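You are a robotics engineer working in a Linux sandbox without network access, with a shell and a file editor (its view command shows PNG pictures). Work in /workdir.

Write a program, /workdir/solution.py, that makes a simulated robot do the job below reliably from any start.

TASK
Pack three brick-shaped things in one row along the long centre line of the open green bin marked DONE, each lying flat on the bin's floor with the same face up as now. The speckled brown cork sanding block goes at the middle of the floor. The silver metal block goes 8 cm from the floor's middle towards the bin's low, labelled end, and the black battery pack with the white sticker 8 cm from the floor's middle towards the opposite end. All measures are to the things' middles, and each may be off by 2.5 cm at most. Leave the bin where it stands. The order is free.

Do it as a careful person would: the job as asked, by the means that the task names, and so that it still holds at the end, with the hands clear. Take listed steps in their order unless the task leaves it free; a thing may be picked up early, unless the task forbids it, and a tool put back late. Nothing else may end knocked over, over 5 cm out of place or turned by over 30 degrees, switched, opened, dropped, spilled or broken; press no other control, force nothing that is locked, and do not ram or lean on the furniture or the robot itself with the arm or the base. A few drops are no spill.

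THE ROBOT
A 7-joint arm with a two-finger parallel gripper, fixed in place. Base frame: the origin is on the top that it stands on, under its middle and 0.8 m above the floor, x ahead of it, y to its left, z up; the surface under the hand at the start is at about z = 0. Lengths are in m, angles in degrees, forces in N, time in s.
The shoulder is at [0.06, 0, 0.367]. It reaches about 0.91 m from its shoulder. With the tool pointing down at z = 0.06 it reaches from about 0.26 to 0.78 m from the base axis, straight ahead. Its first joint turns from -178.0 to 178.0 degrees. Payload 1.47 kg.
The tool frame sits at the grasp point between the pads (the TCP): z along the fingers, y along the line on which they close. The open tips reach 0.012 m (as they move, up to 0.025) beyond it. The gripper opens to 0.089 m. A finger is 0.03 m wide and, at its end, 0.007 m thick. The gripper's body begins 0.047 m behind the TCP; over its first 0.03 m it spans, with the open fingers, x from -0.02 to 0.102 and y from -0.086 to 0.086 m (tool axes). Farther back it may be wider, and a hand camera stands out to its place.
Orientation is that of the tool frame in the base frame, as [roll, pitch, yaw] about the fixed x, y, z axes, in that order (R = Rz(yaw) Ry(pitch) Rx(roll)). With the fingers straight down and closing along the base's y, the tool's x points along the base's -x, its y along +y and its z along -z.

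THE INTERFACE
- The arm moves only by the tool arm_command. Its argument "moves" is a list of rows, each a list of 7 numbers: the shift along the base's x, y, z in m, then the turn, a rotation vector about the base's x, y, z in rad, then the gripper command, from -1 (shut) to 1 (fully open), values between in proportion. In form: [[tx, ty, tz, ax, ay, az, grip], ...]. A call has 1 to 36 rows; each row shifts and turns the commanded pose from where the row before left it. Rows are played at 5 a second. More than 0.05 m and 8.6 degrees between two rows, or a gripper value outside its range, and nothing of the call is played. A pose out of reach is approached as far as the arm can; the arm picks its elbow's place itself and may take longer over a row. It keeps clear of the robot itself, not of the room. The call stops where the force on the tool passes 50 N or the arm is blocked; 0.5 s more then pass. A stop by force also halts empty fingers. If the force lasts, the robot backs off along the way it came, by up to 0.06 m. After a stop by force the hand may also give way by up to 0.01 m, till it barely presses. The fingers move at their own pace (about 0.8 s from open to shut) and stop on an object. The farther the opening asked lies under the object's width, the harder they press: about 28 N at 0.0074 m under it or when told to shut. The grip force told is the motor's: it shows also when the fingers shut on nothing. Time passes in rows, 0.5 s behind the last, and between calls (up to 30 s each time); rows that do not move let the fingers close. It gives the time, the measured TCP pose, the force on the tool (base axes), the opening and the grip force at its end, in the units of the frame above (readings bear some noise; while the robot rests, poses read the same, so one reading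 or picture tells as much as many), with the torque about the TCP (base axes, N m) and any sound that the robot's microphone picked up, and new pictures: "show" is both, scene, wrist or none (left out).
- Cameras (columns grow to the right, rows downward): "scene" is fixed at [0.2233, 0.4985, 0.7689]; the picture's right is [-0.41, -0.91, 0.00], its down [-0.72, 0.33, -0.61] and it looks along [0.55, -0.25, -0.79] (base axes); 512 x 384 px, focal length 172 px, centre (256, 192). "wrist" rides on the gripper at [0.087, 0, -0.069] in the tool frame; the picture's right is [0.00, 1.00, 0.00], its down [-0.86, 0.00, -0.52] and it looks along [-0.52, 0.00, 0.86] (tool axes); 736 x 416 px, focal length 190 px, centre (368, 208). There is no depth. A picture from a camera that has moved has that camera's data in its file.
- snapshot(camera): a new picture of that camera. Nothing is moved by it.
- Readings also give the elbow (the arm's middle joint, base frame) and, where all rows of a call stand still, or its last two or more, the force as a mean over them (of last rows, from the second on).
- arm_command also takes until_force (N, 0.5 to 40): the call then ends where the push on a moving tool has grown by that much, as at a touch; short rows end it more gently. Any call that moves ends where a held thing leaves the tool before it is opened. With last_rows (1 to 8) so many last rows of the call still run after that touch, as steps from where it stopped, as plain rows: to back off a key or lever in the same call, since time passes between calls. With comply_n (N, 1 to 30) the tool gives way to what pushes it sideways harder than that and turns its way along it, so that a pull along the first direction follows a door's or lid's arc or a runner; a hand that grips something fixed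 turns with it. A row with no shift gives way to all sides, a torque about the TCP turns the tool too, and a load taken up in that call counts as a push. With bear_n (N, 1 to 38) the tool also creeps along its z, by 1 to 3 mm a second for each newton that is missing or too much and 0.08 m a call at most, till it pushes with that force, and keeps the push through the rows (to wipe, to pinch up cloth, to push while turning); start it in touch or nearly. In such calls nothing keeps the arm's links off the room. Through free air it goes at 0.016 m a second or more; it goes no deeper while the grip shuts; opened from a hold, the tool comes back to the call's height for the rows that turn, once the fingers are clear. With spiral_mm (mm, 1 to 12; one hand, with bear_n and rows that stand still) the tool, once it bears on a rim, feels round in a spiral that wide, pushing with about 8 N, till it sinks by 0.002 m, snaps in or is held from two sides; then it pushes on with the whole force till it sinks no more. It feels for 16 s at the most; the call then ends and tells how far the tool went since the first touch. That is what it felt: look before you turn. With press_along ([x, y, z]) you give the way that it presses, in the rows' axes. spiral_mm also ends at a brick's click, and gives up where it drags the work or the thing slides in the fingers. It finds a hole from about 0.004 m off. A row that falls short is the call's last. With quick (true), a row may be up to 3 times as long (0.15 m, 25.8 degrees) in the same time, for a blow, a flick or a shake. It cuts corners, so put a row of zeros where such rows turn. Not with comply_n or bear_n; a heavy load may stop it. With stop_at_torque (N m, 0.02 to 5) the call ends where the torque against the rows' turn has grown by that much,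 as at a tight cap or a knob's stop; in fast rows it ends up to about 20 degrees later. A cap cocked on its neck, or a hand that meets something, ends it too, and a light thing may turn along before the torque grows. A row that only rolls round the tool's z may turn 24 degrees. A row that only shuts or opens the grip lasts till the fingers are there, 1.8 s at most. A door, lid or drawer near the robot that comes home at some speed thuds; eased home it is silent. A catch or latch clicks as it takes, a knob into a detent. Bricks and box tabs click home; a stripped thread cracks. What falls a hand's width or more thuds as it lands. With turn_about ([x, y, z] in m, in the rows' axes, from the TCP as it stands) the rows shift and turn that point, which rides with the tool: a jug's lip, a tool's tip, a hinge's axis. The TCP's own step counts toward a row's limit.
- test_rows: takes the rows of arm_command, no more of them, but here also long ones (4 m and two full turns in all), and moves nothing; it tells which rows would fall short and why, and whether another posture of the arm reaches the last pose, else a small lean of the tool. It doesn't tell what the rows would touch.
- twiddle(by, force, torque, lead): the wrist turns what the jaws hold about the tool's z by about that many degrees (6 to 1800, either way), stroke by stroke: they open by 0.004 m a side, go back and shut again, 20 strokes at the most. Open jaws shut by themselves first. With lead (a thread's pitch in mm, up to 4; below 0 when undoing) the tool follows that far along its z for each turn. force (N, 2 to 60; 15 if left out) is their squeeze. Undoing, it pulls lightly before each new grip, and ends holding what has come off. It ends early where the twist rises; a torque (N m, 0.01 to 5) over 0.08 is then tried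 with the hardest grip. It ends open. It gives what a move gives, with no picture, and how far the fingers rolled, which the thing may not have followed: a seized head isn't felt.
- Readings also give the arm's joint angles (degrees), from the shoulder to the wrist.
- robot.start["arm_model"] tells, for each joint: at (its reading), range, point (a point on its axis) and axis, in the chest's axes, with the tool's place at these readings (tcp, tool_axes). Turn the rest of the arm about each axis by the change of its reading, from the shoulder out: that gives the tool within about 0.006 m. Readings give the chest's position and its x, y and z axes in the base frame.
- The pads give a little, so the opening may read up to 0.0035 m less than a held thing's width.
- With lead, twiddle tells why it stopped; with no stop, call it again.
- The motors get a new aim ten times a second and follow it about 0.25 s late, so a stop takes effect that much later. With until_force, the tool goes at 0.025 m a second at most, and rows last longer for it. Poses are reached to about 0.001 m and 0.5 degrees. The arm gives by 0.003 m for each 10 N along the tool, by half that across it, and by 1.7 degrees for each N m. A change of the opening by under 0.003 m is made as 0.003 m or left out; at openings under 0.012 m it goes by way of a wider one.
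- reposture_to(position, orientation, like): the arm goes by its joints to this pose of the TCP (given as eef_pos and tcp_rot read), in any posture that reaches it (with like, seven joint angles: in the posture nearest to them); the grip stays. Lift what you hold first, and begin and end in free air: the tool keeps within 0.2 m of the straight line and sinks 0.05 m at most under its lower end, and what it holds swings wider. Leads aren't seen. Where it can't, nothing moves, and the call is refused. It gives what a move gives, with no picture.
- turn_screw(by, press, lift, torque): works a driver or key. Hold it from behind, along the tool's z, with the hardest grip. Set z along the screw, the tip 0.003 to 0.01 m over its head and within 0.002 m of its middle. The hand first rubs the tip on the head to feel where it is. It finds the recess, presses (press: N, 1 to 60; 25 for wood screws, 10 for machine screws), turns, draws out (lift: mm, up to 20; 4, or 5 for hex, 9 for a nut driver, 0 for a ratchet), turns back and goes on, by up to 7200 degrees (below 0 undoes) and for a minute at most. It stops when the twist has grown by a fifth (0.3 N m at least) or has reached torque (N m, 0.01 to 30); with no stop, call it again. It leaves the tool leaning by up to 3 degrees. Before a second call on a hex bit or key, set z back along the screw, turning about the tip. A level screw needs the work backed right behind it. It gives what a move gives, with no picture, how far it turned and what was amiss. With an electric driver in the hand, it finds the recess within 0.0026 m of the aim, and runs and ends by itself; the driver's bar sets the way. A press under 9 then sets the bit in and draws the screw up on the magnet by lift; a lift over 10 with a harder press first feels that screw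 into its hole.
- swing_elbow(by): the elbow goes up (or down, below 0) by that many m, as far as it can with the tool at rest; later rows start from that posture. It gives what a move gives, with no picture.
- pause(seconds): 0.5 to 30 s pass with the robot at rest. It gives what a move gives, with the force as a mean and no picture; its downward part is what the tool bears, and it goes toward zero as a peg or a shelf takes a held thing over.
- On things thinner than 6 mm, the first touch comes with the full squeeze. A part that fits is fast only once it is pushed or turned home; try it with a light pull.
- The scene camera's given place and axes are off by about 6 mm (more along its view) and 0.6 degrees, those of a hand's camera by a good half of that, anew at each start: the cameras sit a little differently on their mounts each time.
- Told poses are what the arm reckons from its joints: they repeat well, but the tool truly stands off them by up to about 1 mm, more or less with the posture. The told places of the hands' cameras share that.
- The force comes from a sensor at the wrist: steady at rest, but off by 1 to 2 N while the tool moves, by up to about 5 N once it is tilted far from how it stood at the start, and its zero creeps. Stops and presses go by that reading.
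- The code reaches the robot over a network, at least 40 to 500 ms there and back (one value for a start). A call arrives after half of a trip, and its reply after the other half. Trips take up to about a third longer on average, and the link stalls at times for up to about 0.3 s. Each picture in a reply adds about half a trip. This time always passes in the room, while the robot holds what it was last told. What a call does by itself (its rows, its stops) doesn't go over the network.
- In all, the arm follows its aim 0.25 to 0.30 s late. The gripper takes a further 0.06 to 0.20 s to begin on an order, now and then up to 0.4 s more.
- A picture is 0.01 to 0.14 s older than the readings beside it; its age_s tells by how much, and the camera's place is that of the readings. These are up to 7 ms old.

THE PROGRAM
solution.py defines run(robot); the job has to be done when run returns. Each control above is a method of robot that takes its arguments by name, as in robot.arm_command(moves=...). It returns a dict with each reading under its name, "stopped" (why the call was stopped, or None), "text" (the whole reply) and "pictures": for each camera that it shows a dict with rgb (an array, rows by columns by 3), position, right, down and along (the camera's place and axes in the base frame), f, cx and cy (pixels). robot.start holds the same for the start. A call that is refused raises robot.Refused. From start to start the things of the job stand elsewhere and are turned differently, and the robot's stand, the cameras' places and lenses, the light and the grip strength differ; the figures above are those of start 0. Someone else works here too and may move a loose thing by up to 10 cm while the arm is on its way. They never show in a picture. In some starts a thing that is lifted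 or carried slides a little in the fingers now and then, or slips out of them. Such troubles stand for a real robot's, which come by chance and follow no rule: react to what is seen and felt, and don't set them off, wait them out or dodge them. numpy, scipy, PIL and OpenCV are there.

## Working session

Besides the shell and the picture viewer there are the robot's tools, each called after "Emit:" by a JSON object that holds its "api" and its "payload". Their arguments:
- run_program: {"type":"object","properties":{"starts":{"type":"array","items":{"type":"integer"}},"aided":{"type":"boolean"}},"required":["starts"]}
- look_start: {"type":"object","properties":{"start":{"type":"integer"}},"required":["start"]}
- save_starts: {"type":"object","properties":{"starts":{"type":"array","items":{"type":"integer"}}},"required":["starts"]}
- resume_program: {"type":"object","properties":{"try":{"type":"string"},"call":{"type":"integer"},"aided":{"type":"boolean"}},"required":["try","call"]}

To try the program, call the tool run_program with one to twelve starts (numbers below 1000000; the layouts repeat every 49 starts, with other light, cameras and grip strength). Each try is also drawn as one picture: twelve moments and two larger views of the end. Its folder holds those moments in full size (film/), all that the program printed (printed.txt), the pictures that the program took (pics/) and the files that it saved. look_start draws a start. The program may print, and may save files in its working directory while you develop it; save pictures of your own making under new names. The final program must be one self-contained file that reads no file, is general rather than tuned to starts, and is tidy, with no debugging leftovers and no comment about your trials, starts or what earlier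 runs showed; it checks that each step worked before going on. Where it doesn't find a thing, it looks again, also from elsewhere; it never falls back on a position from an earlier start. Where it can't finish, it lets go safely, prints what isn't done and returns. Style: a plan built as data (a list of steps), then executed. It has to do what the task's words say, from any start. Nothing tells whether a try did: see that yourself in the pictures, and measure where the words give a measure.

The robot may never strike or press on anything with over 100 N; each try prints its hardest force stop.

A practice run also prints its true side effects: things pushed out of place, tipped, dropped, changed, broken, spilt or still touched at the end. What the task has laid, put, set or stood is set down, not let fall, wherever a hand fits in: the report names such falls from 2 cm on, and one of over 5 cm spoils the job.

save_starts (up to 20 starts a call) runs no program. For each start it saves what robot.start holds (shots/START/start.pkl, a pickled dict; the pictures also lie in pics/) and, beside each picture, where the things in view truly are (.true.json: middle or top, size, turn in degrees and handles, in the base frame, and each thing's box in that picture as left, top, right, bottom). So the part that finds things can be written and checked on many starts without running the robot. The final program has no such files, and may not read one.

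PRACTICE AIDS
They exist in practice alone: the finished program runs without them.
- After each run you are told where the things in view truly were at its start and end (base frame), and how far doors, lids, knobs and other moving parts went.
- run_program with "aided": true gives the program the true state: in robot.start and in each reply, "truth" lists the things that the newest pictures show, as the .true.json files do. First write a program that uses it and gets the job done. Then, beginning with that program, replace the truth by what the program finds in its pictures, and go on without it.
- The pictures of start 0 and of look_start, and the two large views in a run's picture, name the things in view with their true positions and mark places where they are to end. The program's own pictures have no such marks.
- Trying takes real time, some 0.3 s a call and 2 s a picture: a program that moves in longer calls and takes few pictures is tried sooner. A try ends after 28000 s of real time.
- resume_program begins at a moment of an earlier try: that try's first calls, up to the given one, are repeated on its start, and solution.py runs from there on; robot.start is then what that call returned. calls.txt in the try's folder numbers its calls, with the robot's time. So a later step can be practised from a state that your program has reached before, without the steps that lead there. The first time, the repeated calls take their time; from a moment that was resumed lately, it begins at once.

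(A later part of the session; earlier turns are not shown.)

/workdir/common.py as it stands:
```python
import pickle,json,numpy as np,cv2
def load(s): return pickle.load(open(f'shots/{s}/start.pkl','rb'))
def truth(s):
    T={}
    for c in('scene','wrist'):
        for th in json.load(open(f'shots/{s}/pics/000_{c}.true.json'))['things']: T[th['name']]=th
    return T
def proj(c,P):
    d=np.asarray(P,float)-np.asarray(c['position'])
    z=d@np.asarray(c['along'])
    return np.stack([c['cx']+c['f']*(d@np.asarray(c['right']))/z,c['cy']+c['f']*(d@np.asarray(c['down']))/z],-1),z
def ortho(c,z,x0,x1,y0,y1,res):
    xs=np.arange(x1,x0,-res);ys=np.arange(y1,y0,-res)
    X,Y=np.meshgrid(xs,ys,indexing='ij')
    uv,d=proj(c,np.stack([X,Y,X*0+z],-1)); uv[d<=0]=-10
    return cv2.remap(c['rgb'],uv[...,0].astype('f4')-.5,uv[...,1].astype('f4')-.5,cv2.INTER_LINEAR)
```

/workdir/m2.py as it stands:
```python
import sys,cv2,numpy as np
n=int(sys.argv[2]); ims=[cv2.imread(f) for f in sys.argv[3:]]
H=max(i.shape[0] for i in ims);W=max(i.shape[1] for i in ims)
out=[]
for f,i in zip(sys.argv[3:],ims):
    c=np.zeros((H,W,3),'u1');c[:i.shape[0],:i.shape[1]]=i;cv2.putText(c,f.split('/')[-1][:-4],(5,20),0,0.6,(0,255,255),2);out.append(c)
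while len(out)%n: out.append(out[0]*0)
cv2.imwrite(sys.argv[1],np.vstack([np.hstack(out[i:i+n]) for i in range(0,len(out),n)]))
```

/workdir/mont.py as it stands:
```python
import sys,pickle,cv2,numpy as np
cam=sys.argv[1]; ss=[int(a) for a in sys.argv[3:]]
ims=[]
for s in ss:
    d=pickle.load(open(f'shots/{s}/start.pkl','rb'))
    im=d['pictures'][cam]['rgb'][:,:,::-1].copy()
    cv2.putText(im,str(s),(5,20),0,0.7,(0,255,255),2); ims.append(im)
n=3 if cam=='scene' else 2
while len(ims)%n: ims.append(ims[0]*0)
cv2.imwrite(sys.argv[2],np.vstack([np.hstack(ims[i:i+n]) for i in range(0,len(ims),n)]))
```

View /workdir/v/a.png

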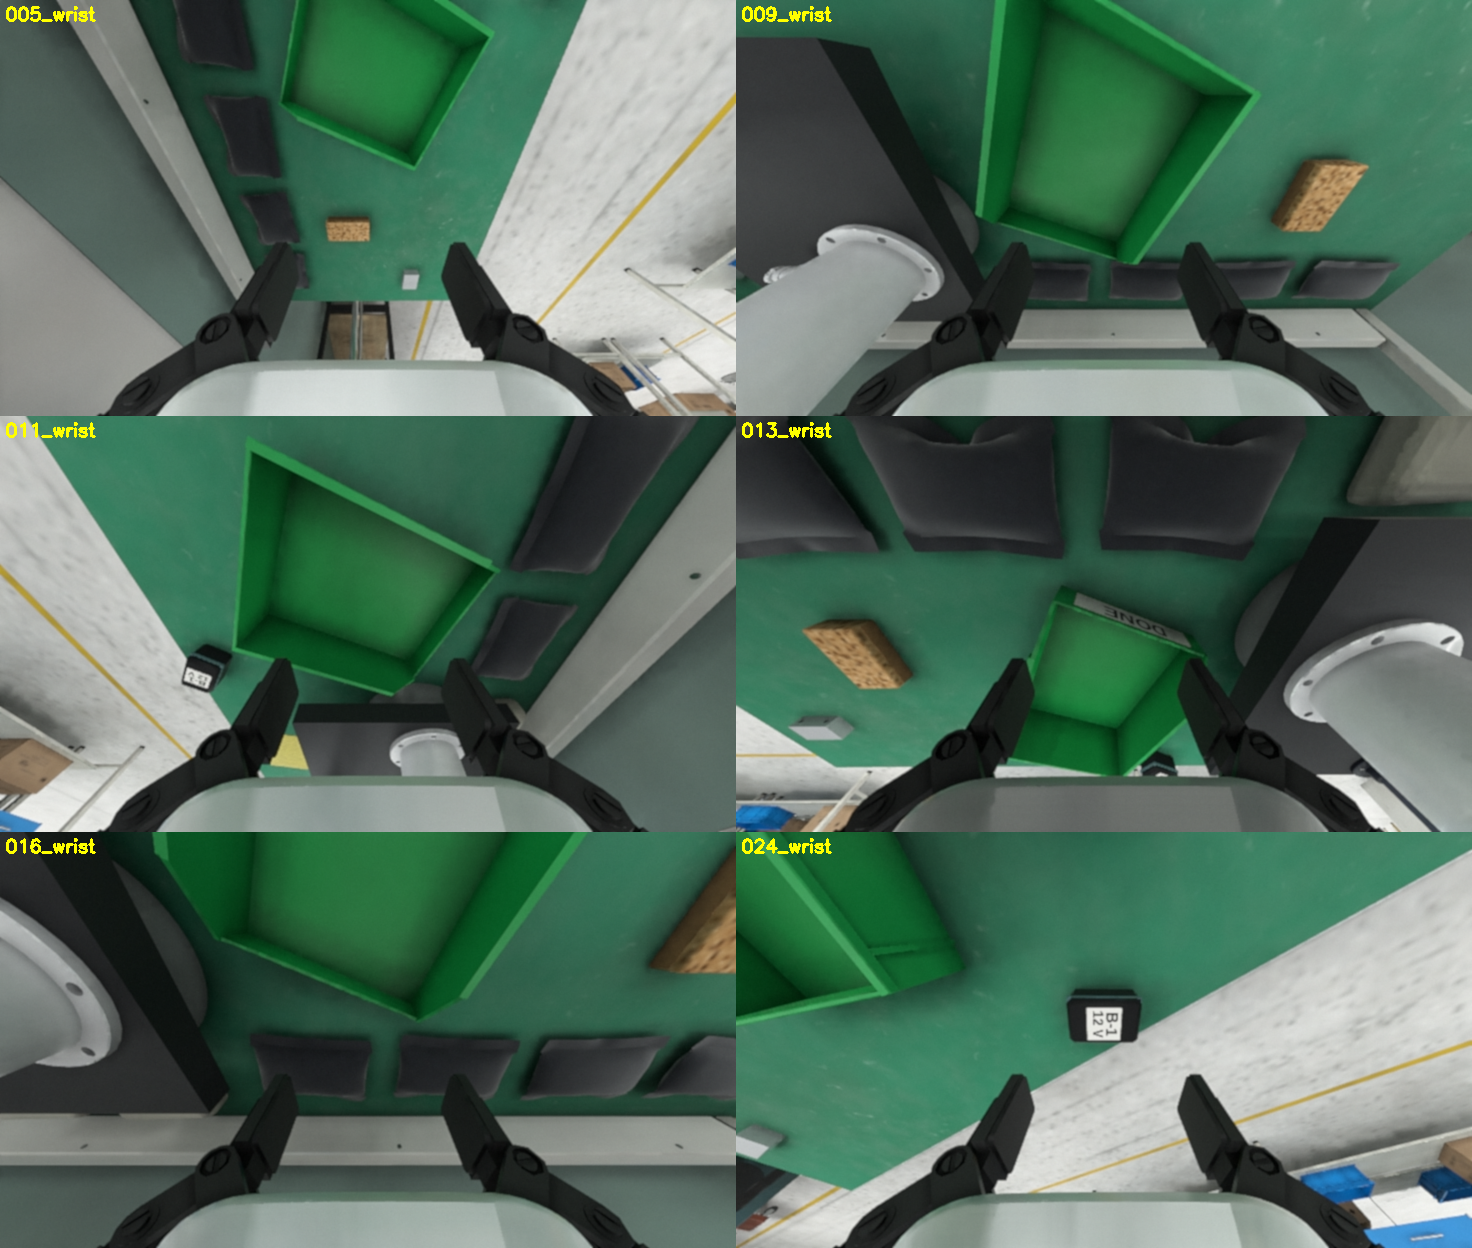

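```bash
cd /workdir; cat > t.py <<'E'
from common import *
from scipy.spatial.transform import Rotation as Ro
np.set_printoptions(precision=4,suppress=True)
for s in (0,19,33):
    m=load(s)['arm_model']
    P=np.array(m['point']);A=np.array(m['axis']);at=np.radians(m['at'])
    R=np.eye(3);t=np.zeros(3)
    print(s,m['at'],m['range'],load(s)['chest position'])
    for i in range(7):
        p=R@P[i]+t;a=R@A[i];print(i+1,p,a)
        Ri=Ro.from_rotvec(-at[i]*a/np.linalg.norm(a)).as_matrix()
        R=Ri@R;t=Ri@(t-p)+p
    print('tcp',R@m['tcp']+t,'\n',R@np.array(m['tool_axes']).T)
for s in range(49):
    d=load(s);print(s,d['joint angles'],d['elbow'])
E
python3 t.py
```

```text
0 [-101.2, -50.61, 66.17, 124.41, 45.27, 84.22, 128.05] [[-175.0, 175.0], [-116.0, 118.0], [-175.0, 175.0], [-3.0, 181.0], [-175.0, 175.0], [-95.0, 178.0], [-175.0, 175.0]] [0.0, -0.0001, 0.3671]
1 [0.06 0.   0.  ] [0. 0. 1.]
2 [0.06 0.   0.  ] [-0.  1.  0.]
3 [0.0601 0.     0.293 ] [-0.0001  0.      1.    ]
4 [0.1125 0.0001 0.293 ] [-0.0001  1.      0.    ]
5 [0.035  0.0001 0.6354] [-0.0002 -0.      1.    ]
6 [0.035  0.0001 0.6354] [-0.0001  1.      0.0001]
7 [-0.041   0.      0.7324] [-0.0001 -0.0001  1.    ]
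tcp [-0.041   0.      0.8822] 
 [[-1.     -0.     -0.0001]
 [ 0.     -1.     -0.0001]
 [-0.0001 -0.0001  1.    ]]
19 [8.55, -58.54, 5.75, 180.95, 5.26, 78.21, -9.35] [[-175.0, 175.0], [-116.0, 118.0], [-175.0, 175.0], [-3.0, 181.0], [-175.0, 175.0], [-95.0, 178.0], [-175.0, 175.0]] [0.0001, -0.0001, 0.3671]
1 [0.06 0.   0.  ] [0. 0. 1.]
2 [0.06 0.   0.  ] [-0.0001  1.      0.    ]
3 [ 0.06  -0.     0.293] [0. 0. 1.]
4 [0.1125 0.     0.293 ] [-0.  1. -0.]
5 [ 0.035  -0.0001  0.6355] [ 0.     -0.0001  1.    ]
6 [ 0.035  -0.0001  0.6355] [-0.0001  1.      0.    ]
7 [-0.0411 -0.0001  0.7326] [ 0.     -0.0001  1.    ]
tcp [-0.041  -0.      0.8824] 
 [[-1.      0.0001  0.    ]
 [-0.0001 -1.     -0.0001]
 [-0.     -0.0001  1.    ]]
33 [-44.48, -8.28, 13.34, 121.34, 2.07, 66.81, 148.02] [[-175.0, 175.0], [-116.0, 118.0], [-175.0, 175.0], [-3.0, 181.0], [-175.0, 175.0], [-95.0, 178.0], [-175.0, 175.0]] [0.0, 0.0, 0.367]
1 [0.06 0.   0.  ] [0. 0. 1.]
2 [0.06 0.   0.  ] [0. 1. 0.]
3 [0.06   0.     0.2931] [-0. -0.  1.]
4 [ 0.1124 -0.      0.293 ] [-0.  1.  0.]
5 [0.0349 0.     0.6355] [-0.     -0.0001  1.    ]
6 [0.0349 0.     0.6355] [0.0001 1.     0.    ]
7 [-0.0412 -0.      0.7325] [0.0001 0.     1.    ]
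tcp [-0.0412 -0.0001  0.8823] 
 [[-1.      0.      0.0001]
 [-0.     -1.      0.    ]
 [ 0.0001  0.      1.    ]]
0 [-101.2, -50.6, 66.2, 124.4, 45.3, 84.2, 128.0] [0.1481, 0.2, 0.5691]
1 [-104.4, -53.5, 67.6, 125.8, 48.2, 84.2, 124.6] [0.1621, 0.204, 0.5579]
2 [93.5, -42.4, -62.7, 121.8, -37.2, 82.7, -136.0] [0.118, -0.177, 0.6]
3 [-98.2, -53.8, 73.7, 131.0, 52.3, 77.5, 129.4] [0.1419, 0.218, 0.552]
4 [-68.0, -17.7, 5.5, 127.3, 1.9, 70.3, 116.7] [0.0498, 0.0379, 0.662]
5 [-99.3, -54.1, 71.9, 129.8, 51.6, 79.5, 128.6] [0.1458, 0.2172, 0.552]
6 [35.0, 3.4, 7.3, 112.3, -0.5, 64.4, -137.5] [0.1129, 0.045, 0.6561]
7 [-105.7, -53.1, 72.8, 130.2, 51.3, 77.9, 122.7] [0.1689, 0.2029, 0.5551]
8 [75.1, -39.0, -72.0, 132.2, -40.2, 67.6, -154.6] [0.064, -0.1789, 0.605]
9 [-54.4, -28.1, 21.1, 148.9, 11.5, 58.2, 138.3] [0.02, 0.0881, 0.648]
10 [12.1, 3.6, 14.5, 120.4, -1.1, 56.1, -152.7] [0.125, 0.0268, 0.6559]
11 [57.8, -24.4, 6.5, 136.4, 2.9, 68.0, -117.3] [0.016, -0.0592, 0.655]
12 [74.3, -31.9, -43.1, 129.4, -21.9, 75.9, -138.6] [0.0609, -0.1271, 0.6359]
13 [-31.1, 5.9, 2.5, 120.3, -0.3, 53.9, 151.6] [0.1319, -0.04, 0.6529]
14 [-62.2, 6.3, -3.3, 111.4, 0.4, 62.2, 114.3] [0.0971, -0.0762, 0.6528]
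15 [-53.4, 0.9, 25.1, 122.4, -0.5, 56.7, 152.1] [0.109, -0.0289, 0.6588]
16 [82.5, -20.5, 6.2, 137.6, 2.4, 62.9, -92.7] [0.0469, -0.053, 0.6601]
17 [-47.4, -10.8, 6.7, 132.3, 1.5, 58.5, 138.4] [0.0622, 0.007, 0.6651]
18 [75.7, -4.5, 6.1, 118.1, 0.5, 66.4, -98.4] [0.062, 0.0291, 0.663]
19 [8.6, -58.5, 5.7, 181.0, 5.3, 78.2, -9.4] [-0.1611, -0.0279, 0.5651]
20 [-105.3, -53.0, 67.3, 125.4, 47.8, 84.3, 123.9] [0.1651, 0.2009, 0.5588]
21 [-67.9, 8.3, -2.9, 113.3, 0.5, 58.5, 109.0] [0.0929, -0.088, 0.649]
22 [61.3, -4.8, 7.2, 129.9, 0.7, 54.8, -112.0] [0.0671, 0.027, 0.6629]
23 [-41.2, -11.0, 13.5, 130.8, 2.9, 59.9, 150.6] [0.064, 0.0131, 0.6638]
24 [-51.8, -17.7, 15.3, 138.9, 5.4, 58.3, 140.0] [0.0461, 0.0412, 0.662]
25 [54.7, -21.8, 6.9, 133.8, 2.8, 67.8, -119.8] [0.02, -0.0461, 0.6579]
26 [51.1, -10.4, 6.0, 124.1, 1.3, 66.2, -123.4] [0.0551, 0.002, 0.665]
27 [77.2, -33.7, -70.6, 132.9, -35.5, 64.5, -152.7] [0.0751, -0.156, 0.62]
28 [41.3, -14.0, 5.8, 131.5, 1.5, 62.4, -133.8] [0.0412, -0.009, 0.6642]
29 [-60.4, -14.6, 5.4, 127.8, 1.5, 66.7, 124.3] [0.053, 0.023, 0.6641]
30 [73.6, -21.6, 6.3, 138.9, 2.6, 62.6, -101.7] [0.0378, -0.055, 0.659]
31 [60.6, -20.7, 6.7, 137.5, 2.7, 63.1, -114.2] [0.028, -0.0451, 0.6603]
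32 [-74.4, -17.5, 5.8, 135.7, 2.0, 61.6, 110.2] [0.055, 0.0379, 0.662]
33 [-44.5, -8.3, 13.3, 121.3, 2.1, 66.8, 148.0] [0.074, 0.0029, 0.664]
34 [-57.1, 2.9, 0.0, 106.3, 0.0, 70.8, 122.9] [0.0969, -0.057, 0.657]
35 [86.4, -40.9, -67.5, 128.6, -39.0, 74.0, -142.3] [0.0969, -0.1791, 0.602]
36 [-101.0, 2.8, -0.8, 121.6, 0.2, 55.7, 78.2] [0.0471, -0.065, 0.657]
37 [57.5, 0.6, 6.0, 114.1, -0.1, 65.3, -116.5] [0.0849, 0.0499, 0.659]
38 [-75.9, -6.5, 3.1, 128.3, 0.4, 58.2, 107.0] [0.067, -0.0179, 0.664]
39 [-107.3, -8.7, 3.4, 120.5, 0.8, 68.4, 75.8] [0.0611, -0.0081, 0.6649]
40 [-89.2, 10.5, -3.6, 103.6, 0.7, 66.0, 87.0] [0.058, -0.1052, 0.6459]
41 [36.2, 2.7, 6.7, 109.7, -0.3, 67.6, -137.0] [0.1101, 0.0439, 0.6569]
42 [-64.2, -21.0, 3.9, 146.4, 1.7, 54.6, 118.5] [0.0392, 0.0521, 0.6592]
43 [74.3, -9.4, 5.8, 124.2, 1.0, 65.3, -100.4] [0.0559, 0.0049, 0.6648]
44 [86.7, -34.1, -70.1, 132.2, -35.5, 65.5, -143.2] [0.1011, -0.1519, 0.62]
45 [-34.7, -18.3, 5.4, 128.9, 1.8, 69.3, 149.8] [0.0278, 0.0281, 0.662]
46 [-101.4, -54.5, 72.0, 129.8, 51.9, 79.8, 126.6] [0.154, 0.2149, 0.55]
47 [75.7, -57.1, -49.4, 135.3, -39.6, 90.0, -136.6] [0.0418, -0.2299, 0.5551]
48 [-76.8, -11.5, 4.2, 126.8, 0.9, 64.7, 107.0] [0.0619, 0.0081, 0.665]
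```

```bash
cd /workdir; cat >> common.py <<'E'
def pic(path):
    c=json.load(open(path+'.json'));c={k:np.array(v) if isinstance(v,list) else v for k,v in c.items()}
    c['rgb']=cv2.imread(path+'.png')[:,:,::-1].copy();return c
def back(c,u,v,z):
    r=c['along']+c['right']*(u-c['cx'])/c['f']+c['down']*(v-c['cy'])/c['f']
    return c['position']+r*(z-c['position'][2])/r[2]
def draw(im,c,segs,k=1,col=(255,0,255)):
    for a,b in segs:
        P=np.linspace(a,b,30);uv,z=proj(c,P)
        for i in range(29):
            if z[i]>.01 and z[i+1]>.01: cv2.line(im,tuple((uv[i]*k*16).astype(int)),tuple((uv[i+1]*k*16).astype(int)),col,1,cv2.LINE_AA,4)
def Rz(a): c,s=np.cos(a),np.sin(a);return np.array([[c,-s,0],[s,c,0],[0,0,1]])
def boxsegs(c,size,yaw):
    V=np.array([[x,y,z] for x in(-.5,.5) for y in(-.5,.5) for z in(-.5,.5)])*size@Rz(np.radians(yaw)).T+c
    return [(V[i],V[j]) for i in range(8) for j in range(i) if bin(i^j).count('1')==1]
E
cat > t2.py <<'E'
from common import *
ims=[]
for n,cr in(('009',(0,0,560,300)),('013',(176,100,736,400)),('016',(0,0,560,300)),('011',(100,0,660,300))):
    c=pic(f'runs/004_start0/pics/{n}_wrist');k=1.5
    im=cv2.resize(c['rgb'][:,:,::-1],None,fx=k,fy=k,interpolation=cv2.INTER_CUBIC)
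    im=np.clip(im*1.3,0,255).astype('u1')
    draw(im,c,boxsegs([.312,.105,.045],[.2,.26,.09],-23),k)
    draw(im,c,boxsegs([0,.045,.085],[.28,.35,.03],0),k,(0,255,255))
    ims.append(im[int(cr[1]*k):int(cr[3]*k),int(cr[0]*k):int(cr[2]*k)])
cv2.imwrite('v/a.png',np.vstack([np.hstack(ims[:2]),np.hstack(ims[2:])]))
E
python3 t2.py
```

```text
(no output)
```

View /workdir/v/a.png

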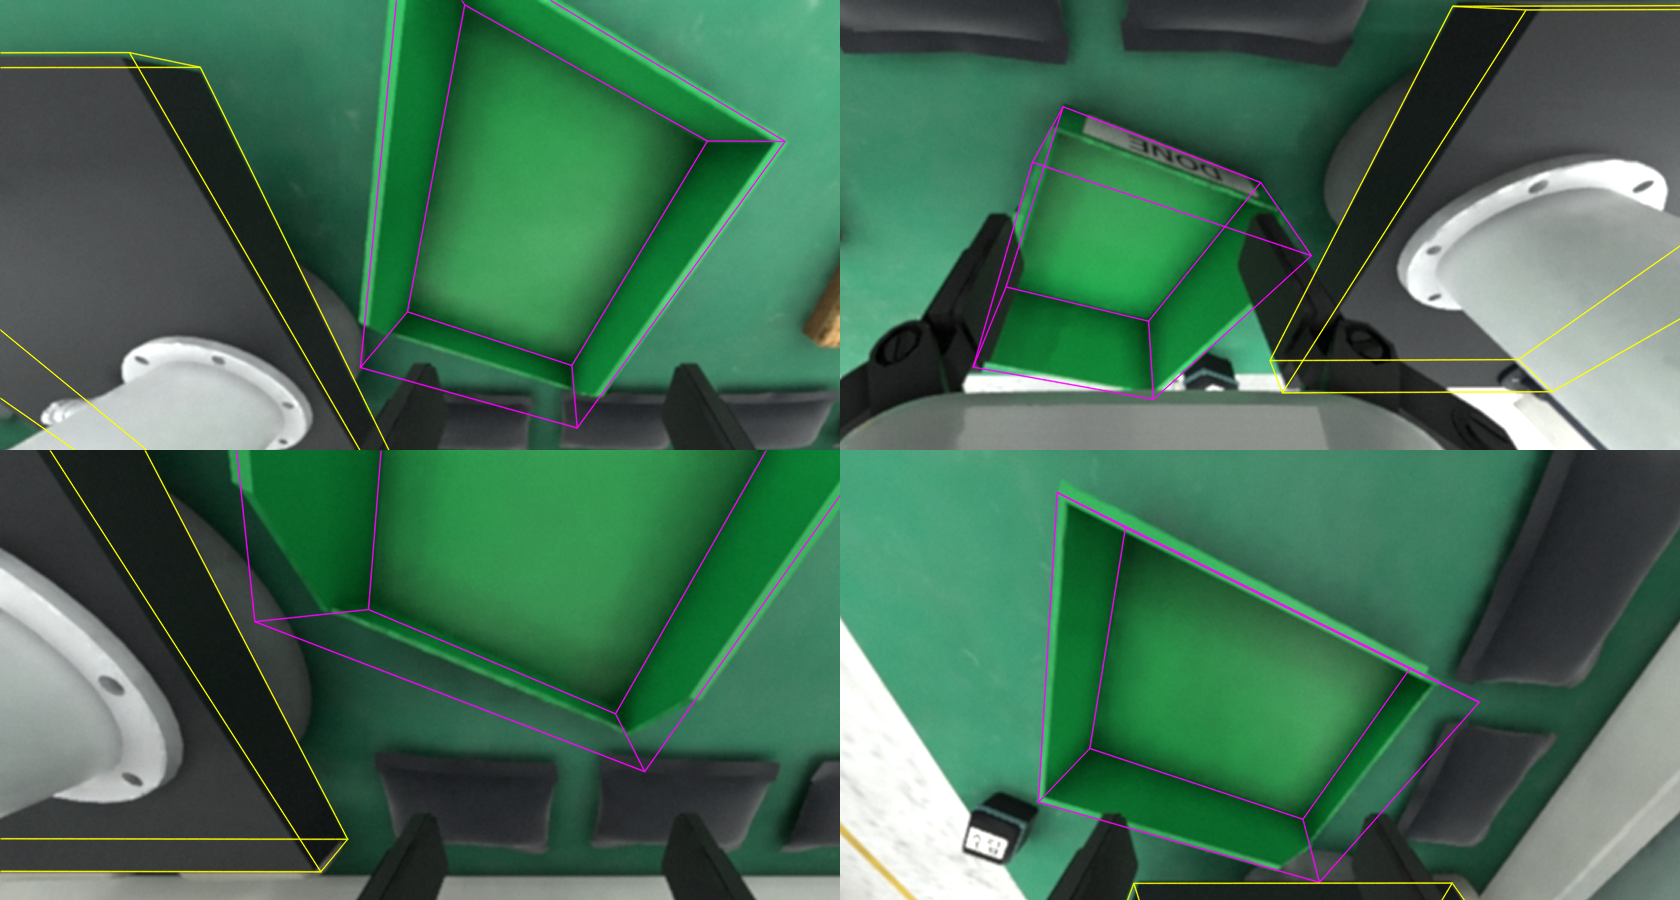

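```bash
cd /workdir
cat > kin.py <<'E'
import numpy as np
from scipy.spatial.transform import Rotation as Ro
SH=np.array([0.06,0,0.367])
def ry(a): c,s=np.cos(a),np.sin(a);return np.array([[c,0,s],[0,1,0],[-s,0,c]])
def rz(a): c,s=np.cos(a),np.sin(a);return np.array([[c,-s,0],[s,c,0],[0,0,1]])
def fk(q):
    q=np.radians(q)
    R3=rz(q[0])@ry(q[1])@rz(q[2]);e=SH+R3@[.0525,0,.293]
    R4=R3@ry(q[3]);w=e+R4@[-.0775,0,.3425]
    R6=R4@rz(q[4])@ry(q[5]);t=w+R6@[-.076,0,.247]
    return t,R6@rz(q[6]+np.pi),e,w
def ik(p,R):
    z=R[:,2];a=p-SH-.247*z
    az=np.arctan2(a[1],a[0])
    from scipy.optimize import least_squares
    def f(x):
        q=[x[0],x[1],0,x[2],x[3],x[4],x[5]];t,Rt,_,_=fk(q)
        return np.r_[(t-p)*3,Ro.from_matrix(Rt@R.T).as_rotvec()]
    q7=(np.degrees(az-np.arctan2(R[1,0],R[0,0]))+180)%360-180
    r=least_squares(f,[np.degrees(az),20,110,0,50,q7]);x=r.x
    return [x[0],x[1],0,x[2],x[3],x[4],x[5]],r.cost
def tool(az,tilt=0,spin=0):
    return rz(np.radians(az))@ry(np.radians(180-tilt))@rz(np.radians(180+spin))
def rpy(R): return [float(v) for v in Ro.from_matrix(R).as_euler('xyz',degrees=True)]
E
cat kin.py > solution.py; cat >> solution.py <<'E'
def run(robot):
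    S={'r':robot.start}
    def pr(t,r):
        S['r']=r;print(t,r['time_s'],r['eef_pos'],r['tcp_rot'],r['joint angles'],r['force'],r['gripper_width'],r['stopped'])
    def rp(p,R):
        q,c=ik(np.array(p,float),R)
        try:
            r=robot.reposture_to(position=[float(v) for v in p],orientation=rpy(R),like=[float(v) for v in q]);print('like',np.round(q,1),c<1e-8);pr(' rp',r)
        except robot.Refused as e: print('refused',p,np.round(q,1),c,e)
    def lin(p,R,g=1,n=None,**k):
        r=S['r'];p0=np.array(r['eef_pos']);R0=Ro.from_euler('xyz',r['tcp_rot'],degrees=True).as_matrix()
        d=np.array(p)-p0;w=Ro.from_matrix(R@R0.T).as_rotvec()
        n=n or int(max(np.linalg.norm(d)/.04,np.linalg.norm(w)/.13)+1)
        r=robot.arm_command(moves=[[*map(float,d/n),*map(float,w/n),g]]*n,**k);pr(' lin',r);print('    planar',np.round(ik(np.array(p,float),R)[0],1));return r
    def cork():
        r=robot.snapshot(camera='wrist');print([ (t['centre'],t['yaw'],t['tilt']) for t in r['truth'] if t['name']=='sanding block'])
    rp([.45,0,.35],tool(0))
    lin([.4,.2,.2],tool(30))
    lin([.4,.2,.2],tool(30,0,90))
    lin([.4,.2,.2],tool(30,0,150))
    lin([.4,.2,.2],tool(30,0,0))
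    lin([.6,.1,.2],tool(10,0,0))
    # show the hand to the scene camera
    for sp in(0,90,-90,170):
        rp([.25,.42,.36],tool(65,0,sp));robot.snapshot(camera='scene')
    az=8.4;u=np.array([np.cos(np.radians(az)),np.sin(np.radians(az)),0])
    P=lambda R,z:np.array([.06,0,z])+R*u
    rp(P(.75,.15),tool(az,45));cork()
    lin(P(.80,.09),tool(az,45),-1)
    for R in(.81,.82,.83,.835,.84,.845):
        for tl in (40,50):
            r=S['r'];d=P(R,.055)-r['eef_pos']
            print(R,tl,robot.test_rows(moves=[[*map(float,d),*map(float,-np.radians(tl-45)*np.array([-u[1],u[0],0])),-1]])['text'])
    lin(P(.825,.07),tool(az,45),-1);cork()
    lin(P(.825,.045),tool(az,45),-1,until_force=4);cork()
    r=S['r']
    r=robot.arm_command(moves=[[*map(float,-.01*u),0,0,0,-1]]*10,bear_n=6,press_along=[0,0,-1]);pr('drag',r);print(r['text']);cork()
    lin(np.array(r['eef_pos'])+[0,0,.06],tool(az,45),-1);cork()
E
```

```text
(no output)
```

Emit:
{"api": "run_program", "payload": {"starts": [20], "aided": true}}

```text
start 20: the program ran to its end; ended at 49 s after 37 calls; force stops 0; side effects: none; picture: runs/005_start20/film.png
truly, at the start (base frame, m): sanding block middle [0.892, 0.123, 0.015], turned 90.0 degrees; riveted parts bin top [0.383, -0.017, 0.004], turned -159.0 degrees; hinge block middle [0.668, 0.204, 0.011], turned 0.0 degrees; battery pack middle [0.3, 0.239, 0.023], turned -100.0 degrees; parts bin middle [0.383, -0.017, 0.045], turned -159.0 degrees; air cell middle [0.52, -0.248, 0.017]; air cell middle [0.321, -0.248, 0.017]; air cell middle [0.72, -0.248, 0.017]
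truly, at the end (base frame, m): sanding block middle [0.892, 0.123, 0.015], turned 90.0 degrees; riveted parts bin top [0.383, -0.017, 0.004], turned -159.0 degrees; hinge block middle [0.668, 0.204, 0.011], turned 0.0 degrees; battery pack middle [0.3, 0.239, 0.023], turned -100.0 degrees; upholstery bench first drawer middle [0.62, 0.163, -0.124], slid to 0.011 (shut 0.0, open 0.331); air cell middle [0.72, -0.248, 0.017]; air cell middle [0.92, -0.248, 0.017]; parts bin middle [0.383, -0.017, 0.045], turned -159.0 degrees; air cell middle [0.52, -0.248, 0.017]
truly, parts that move: upholstery bench first drawer slides from 0 (shut) to 331 (open) mm: 11 at the start, 11 to 11 on the way, 11 at the end
 68.0, 90.1] [-0.5, -0.1, 0.0] 0.0888 None
like [ 65.7  -2.8   0.  114.6   0.   68.2 -89.3] True
 rp 28.3 [0.2501, 0.4202, 0.3605] [-179.9, -0.1, 154.7] [54.0, -2.7, 11.3, 114.4, 0.7, 68.4, -89.6] [-0.2, -0.2, 0.1] 0.0888 None
like [ 65.7  -2.8   0.  114.6  -0.   68.2 170.7] True
 rp 34.4 [0.2503, 0.4198, 0.3598] [-180.0, 0.2, -104.8] [60.6, -2.9, 4.8, 114.8, 0.3, 67.9, 170.2] [-0.1, 0.1, -0.1] 0.0888 None
like [  8.4  51.6   0.   93.5   0.  -10.2  -0. ] True
 rp 38.7 [0.8017, 0.1095, 0.1502] [179.7, -45.0, 8.7] [8.6, 51.6, -0.9, 93.5, -3.7, -10.1, 3.7] [-0.4, 0.3, -0.2] 0.0888 None
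[([0.892, 0.123, 0.015], 90.0, 0)]
 lin 40.4 [0.8518, 0.1169, 0.09] [-179.7, -45.0, 8.3] [7.6, 69.1, 0.4, 70.8, -3.7, -4.9, 3.0] [-0.2, -0.1, -0.2] 0.0 None
    planar [ 8.4 68.9  0.  71.2  0.  -5.  -0. ]
0.81 40 every row is in reach
0.81 50 every row is in reach
0.82 40 every row is in reach
0.82 50 every row is in reach
0.83 40 every row is in reach
0.83 50 every row is in reach
0.835 40 every row is in reach
0.835 50 every row is in reach
0.84 40 every row is in reach
0.84 50 every row is in reach
0.845 40 every row is in reach
0.845 50 every row is in reach
 lin 42.8 [0.8761, 0.1205, 0.0698] [180.0, -45.0, 8.2] [8.0, 78.4, 0.2, 55.9, -3.4, 0.7, 3.1] [-0.2, 0.0, 0.2] 0.0 None
    planar [ 8.4 78.3  0.  56.1  0.   0.6 -0. ]
[([0.892, 0.123, 0.015], 90.0, 0)]
 lin 44.5 [0.8762, 0.1206, 0.0577] [180.0, -45.0, 8.2] [8.0, 80.7, 0.2, 53.6, -3.3, 0.7, 3.1] [0.0, -0.2, 1.1] 0.0 stopped in row 1: the force on the tool changed by as much as was asked; the commanded pose now lies on the row's line, as far along as the tool got
    planar [ 8.4 83.2  0.  51.  -0.   0.8  0. ]
[([0.892, 0.123, 0.015], 90.0, 0)]
drag 47.2 [0.7769, 0.1055, 0.0383] [-180.0, -45.1, 8.1] [9.5, 65.3, -2.0, 91.1, -2.6, -21.5, 4.1] [-0.3, -0.3, 0.2] 0.0 None
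time_s: 47.2
eef_pos: [0.7769, 0.1055, 0.0383]
tcp_rot: [-180.0, -45.1, 8.1]
force: [-0.3, -0.3, 0.2]
torque: [0.03, -0.03, 0.01]
gripper_width: 0.0
finger_force: 21.3
joint angles: [9.5, 65.3, -2.0, 91.1, -2.6, -21.5, 4.1]
elbow: [0.3449, 0.0461, 0.442]
joints allow a turn about the tool's z of: [320.0, -320.0]
chest position: [-0.0001, 0.0, 0.3671]
chest axes: [[1.0, 0.0, 0.0], [0.0, 1.0, 0.0], [0.0, 0.0, 1.0]]
[([0.892, 0.123, 0.015], 90.0, 0)]
 lin 49.2 [0.7771, 0.1057, 0.0985] [180.0, -44.8, 8.6] [8.6, 55.6, -1.1, 97.1, -3.8, -17.6, 3.8] [0.0, -0.1, -0.1] 0.0 None
    planar [  8.3  55.6   0.   97.3  -0.1 -18.    0.1]
[([0.892, 0.123, 0.015], 90.0, 0)]
```

```bash
cd /workdir; head -22 runs/005_start20/printed.txt; P=runs/005_start20/pics; ls $P | grep png | tr '\n' ' '; python3 - <<'E'
import glob,cv2,numpy as np
fs=sorted(glob.glob('/workdir/runs/005_start20/pics/*scene.png'))[1:5]
ims=[cv2.resize(cv2.imread(f),None,fx=1.5,fy=1.5,interpolation=cv2.INTER_CUBIC) for f in fs]
cv2.imwrite('/workdir/v/a.png',np.vstack([np.hstack(ims[:2]),np.hstack(ims[2:])]))
E
python3 m2.py v/b.png 2 $(ls $P/*wrist.png | tail -5 | head -4)
```

```text
like [ -0.  -16.1   0.  129.7   0.   66.4  -0. ] True
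 rp 3.2 [0.45, 0.0, 0.3496] [179.8, -0.1, 0.0] [0.3, -16.1, -0.2, 129.8, -0.3, 66.2, 0.3] [0.0, 0.0, -0.1] 0.0888 None
 lin 5.3 [0.4005, 0.2007, 0.1997] [-180.0, 0.4, 30.2] [15.3, -2.0, 15.2, 142.3, 0.9, 40.0, -0.3] [-0.1, 0.1, 0.2] 0.0888 None
    planar [ 30.5  -2.3   0.  142.8   0.   39.5   0.5]
 lin 8.5 [0.4005, 0.1989, 0.1997] [-180.0, -0.1, -60.1] [13.1, -2.3, 17.3, 142.8, 0.9, 39.5, 89.7] [-0.1, -0.2, 0.1] 0.0888 None
    planar [ 30.5  -2.3   0.  142.8  -0.   39.5  90.5]
 lin 10.9 [0.3996, 0.1999, 0.2003] [-179.7, -0.1, -120.3] [11.6, -2.5, 19.0, 142.9, 0.8, 39.5, 150.3] [-0.1, -0.2, 0.2] 0.0888 None
    planar [ 30.5  -2.3   0.  142.8  -0.   39.5 150.5]
 lin 15.7 [0.3998, 0.1999, 0.2] [179.6, -0.1, 30.6] [15.7, -2.5, 14.9, 143.0, 0.4, 39.3, -0.2] [-0.3, -0.2, 0.2] 0.0888 None
    planar [ 30.5  -2.3   0.  142.8   0.   39.5   0.5]
 lin 18.4 [0.5998, 0.1012, 0.2011] [-179.9, -0.1, 9.7] [6.5, 23.4, 4.5, 107.9, -2.3, 48.7, 2.4] [-0.2, 0.0, 0.0] 0.0888 None
    planar [ 10.5  23.5   0.  107.9  -0.   48.7   0.5]
like [ 65.7  -2.8   0.  114.6  -0.   68.2   0.7] True
 rp 20.3 [0.2482, 0.4207, 0.3605] [179.8, 0.2, 65.1] [57.1, -2.7, 8.7, 114.4, 0.2, 68.5, 0.6] [-0.4, -0.3, 0.2] 0.0888 None
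like [ 65.7  -2.8   0.  114.6   0.   68.2  90.7] True
 rp 23.1 [0.2496, 0.4207, 0.3603] [-179.8, 0.0, -24.9] [53.2, -2.9, 12.2, 114.7, 0.7, 68.0, 90.1] [-0.5, -0.1, 0.0] 0.0888 None
like [ 65.7  -2.8   0.  114.6   0.   68.2 -89.3] True
 rp 28.3 [0.2501, 0.4202, 0.3605] [-179.9, -0.1, 154.7] [54.0, -2.7, 11.3, 114.4, 0.7, 68.4, -89.6] [-0.2, -0.2, 0.1] 0.0888 None
like [ 65.7  -2.8   0.  114.6  -0.   68.2 170.7] True
 rp 34.4 [0.2503, 0.4198, 0.3598] [-180.0, 0.2, -104.8] [60.6, -2.9, 4.8, 114.8, 0.3, 67.9, 170.2] [-0.1, 0.1, -0.1] 0.0888 None
like [  8.4  51.6   0.   93.5   0.  -10.2  -0. ] True
 rp 38.7 [0.8017, 0.1095, 0.1502] [179.7, -45.0, 8.7] [8.6, 51.6, -0.9, 93.5, -3.7, -10.1, 3.7] [-0.4, 0.3, -0.2] 0.0888 None
000_scene.png 000_wrist.png 011_scene.png 013_scene.png 016_scene.png 019_scene.png 021_wrist.png 037_wrist.png 039_wrist.png 042_wrist.png 044_wrist.png 
```

View /workdir/v/a.png

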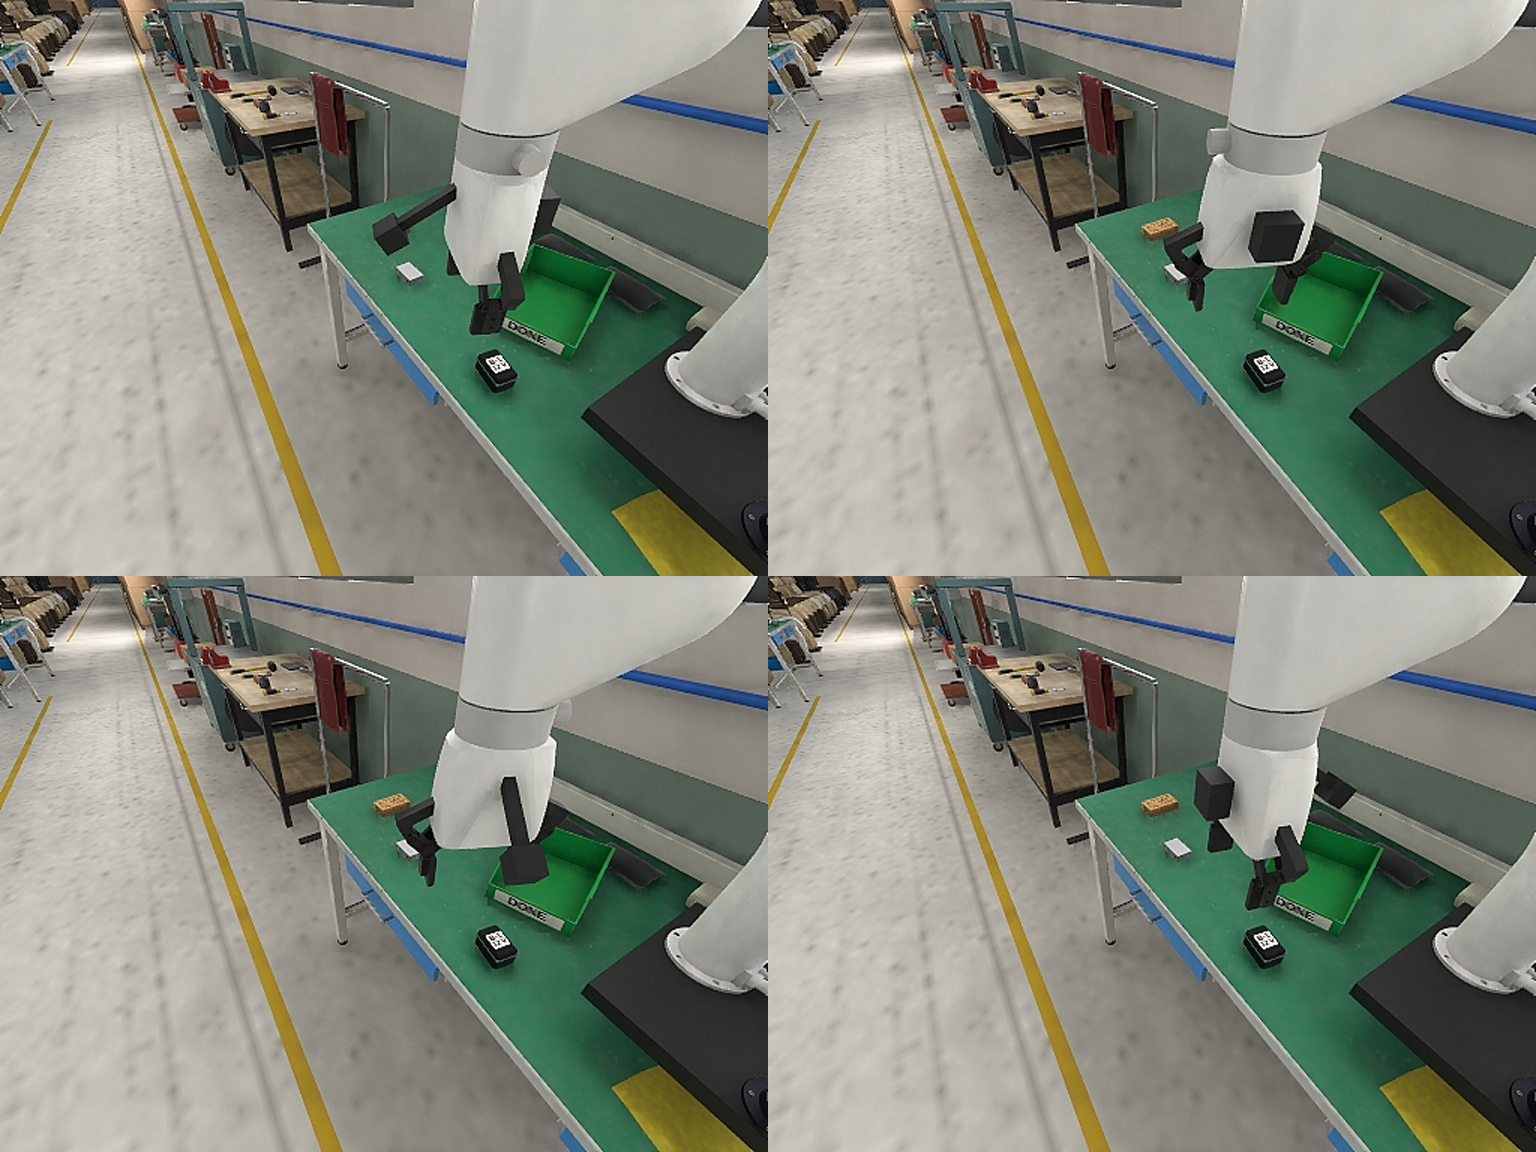

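View /workdir/v/b.png

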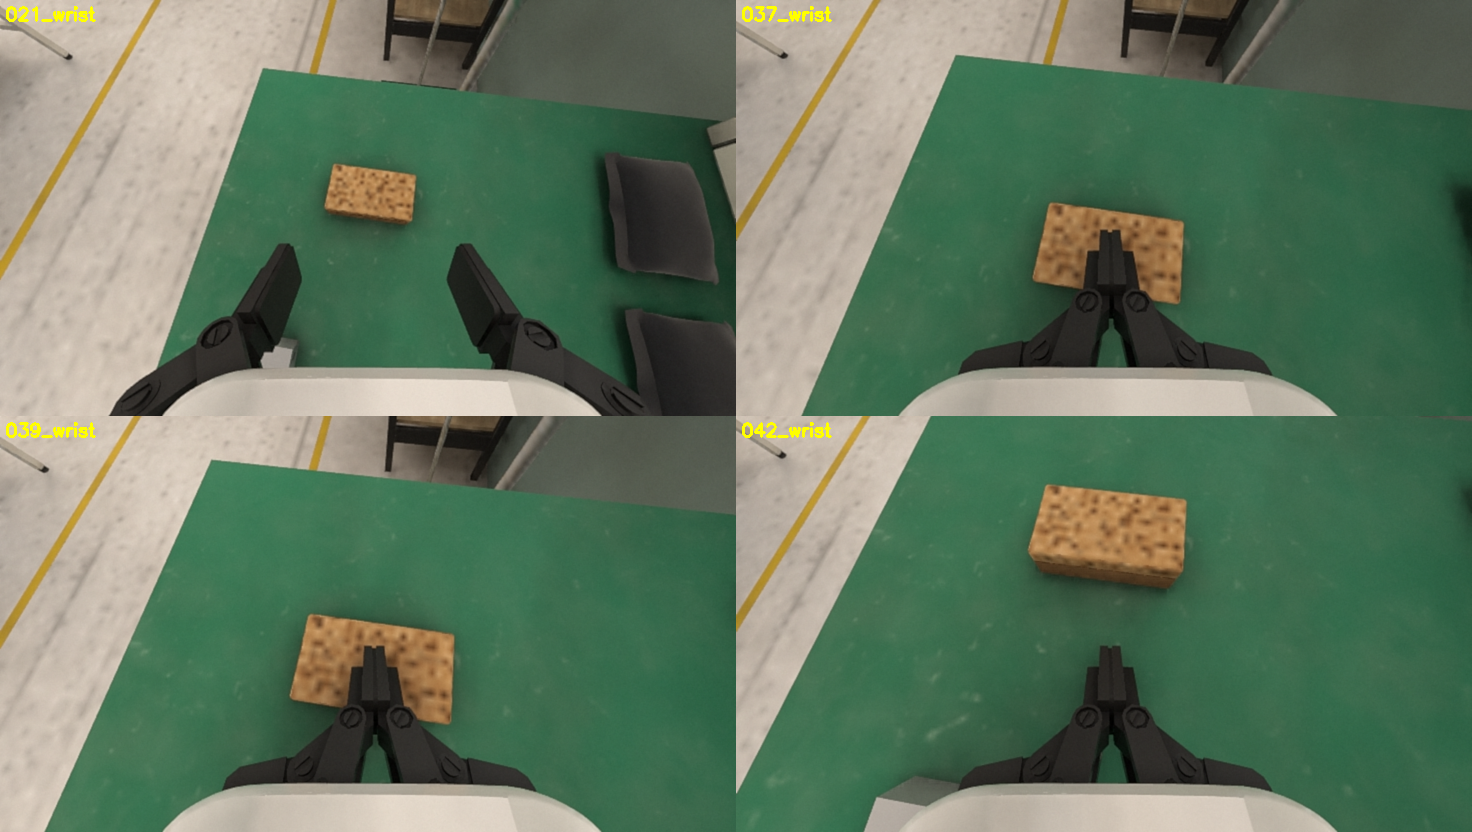

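```bash
cd /workdir; cat > probe.py <<'E'
class Pr:
    def __init__(s,robot): s.robot=robot;s.r=robot.start
    def pr(s,t,r):
        s.r=r;print(t,r['time_s'],r['eef_pos'],r['tcp_rot'],'F',r['force'],'w',r['gripper_width'],r['finger_force'],(r['stopped'] or '')[:60])
    def rp(s,p,R):
        q,c=ik(np.array(p,float),R)
        try: s.pr(' rp',s.robot.reposture_to(position=[float(v) for v in p],orientation=rpy(R),like=[float(v) for v in q]))
        except s.robot.Refused as e: print('refused',p,np.round(q,1),c,e)
    def rows(s,p,R,g=1,n=None):
        r=s.r;p0=np.array(r['eef_pos']);R0=Ro.from_euler('xyz',r['tcp_rot'],degrees=True).as_matrix()
        d=np.array(p)-p0;w=Ro.from_matrix(R@R0.T).as_rotvec()
        n=n or int(max(np.linalg.norm(d)/.04,np.linalg.norm(w)/.13)+1)
        return [[*map(float,d/n),*map(float,w/n),g]]*n
    def lin(s,p,R,g=1,n=None,**k):
        s.pr(' lin',s.robot.arm_command(moves=s.rows(p,R,g,n),**k));return s.r
    def rel(s,d,g,n=1,**k):
        s.pr(' rel',s.robot.arm_command(moves=[[*[float(v)/n for v in d],0,0,0,g]]*n,**k));return s.r
    def see(s,name='sanding block'):
        r=s.robot.snapshot(camera='wrist');print('   ==',[(t['centre'],t['yaw'],t['tilt']) for t in r['truth'] if t['name']==name])
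E
cat kin.py probe.py > solution.py; cat >> solution.py <<'E'
def run(robot):
    p=Pr(robot)
    p.rp([.6,0.05,.2],tool(0))
    p.lin([.6,0.05,.04],tool(0),-1)
    p.lin([.6,0.05,.01],tool(0),-1,until_force=5)
    p.rel([0,0,-.002],-1)
    for i in range(3): p.rel([0.006,0,0],-1,2)
    p.rel([0,0,.12],-1,4)
    az=8.4;u=np.array([np.cos(np.radians(az)),np.sin(np.radians(az)),0])
    P=lambda R,z:np.array([.06,0,z])+R*u
    p.lin(P(.78,.12),tool(az,45),-1)
    p.lin(P(.835,.07),tool(az,48),-1)
    p.lin(P(.835,.045),tool(az,48),-1,until_force=4)
    p.rel([0,0,-.003],-1)
    for i in range(3): p.rel(-.005*u,-1,2)
    p.see()
    p.rel([0,0,-.005],-1)
    for i in range(2): p.rel(-.005*u,-1,2)
    p.see()
    p.lin(P(.78,.10),tool(az,45),-1)
    g=2*.028/.089-1
    p.lin(P(.78,.10),tool(0,45,90),g)
    p.lin([.861-.012-.010+.012,.123,.06],tool(0,45,90),g)
    p.lin([.861-.012-.010+.012,.123,.025],tool(0,45,90),g,until_force=3);p.see()
    p.rel([0,0,-.002],g)
    for i in range(3): p.rel([-.005,0,0],g,2)
    p.see()
    p.rel([0,0,0],-1,3);p.see()
    p.rel([-.03,0,0],-1,4);p.see()
    p.rel([0,0,0],g,3)
    p.rel([-.02,0,.06],g,3);p.see()
E
```

```text
(no output)
```

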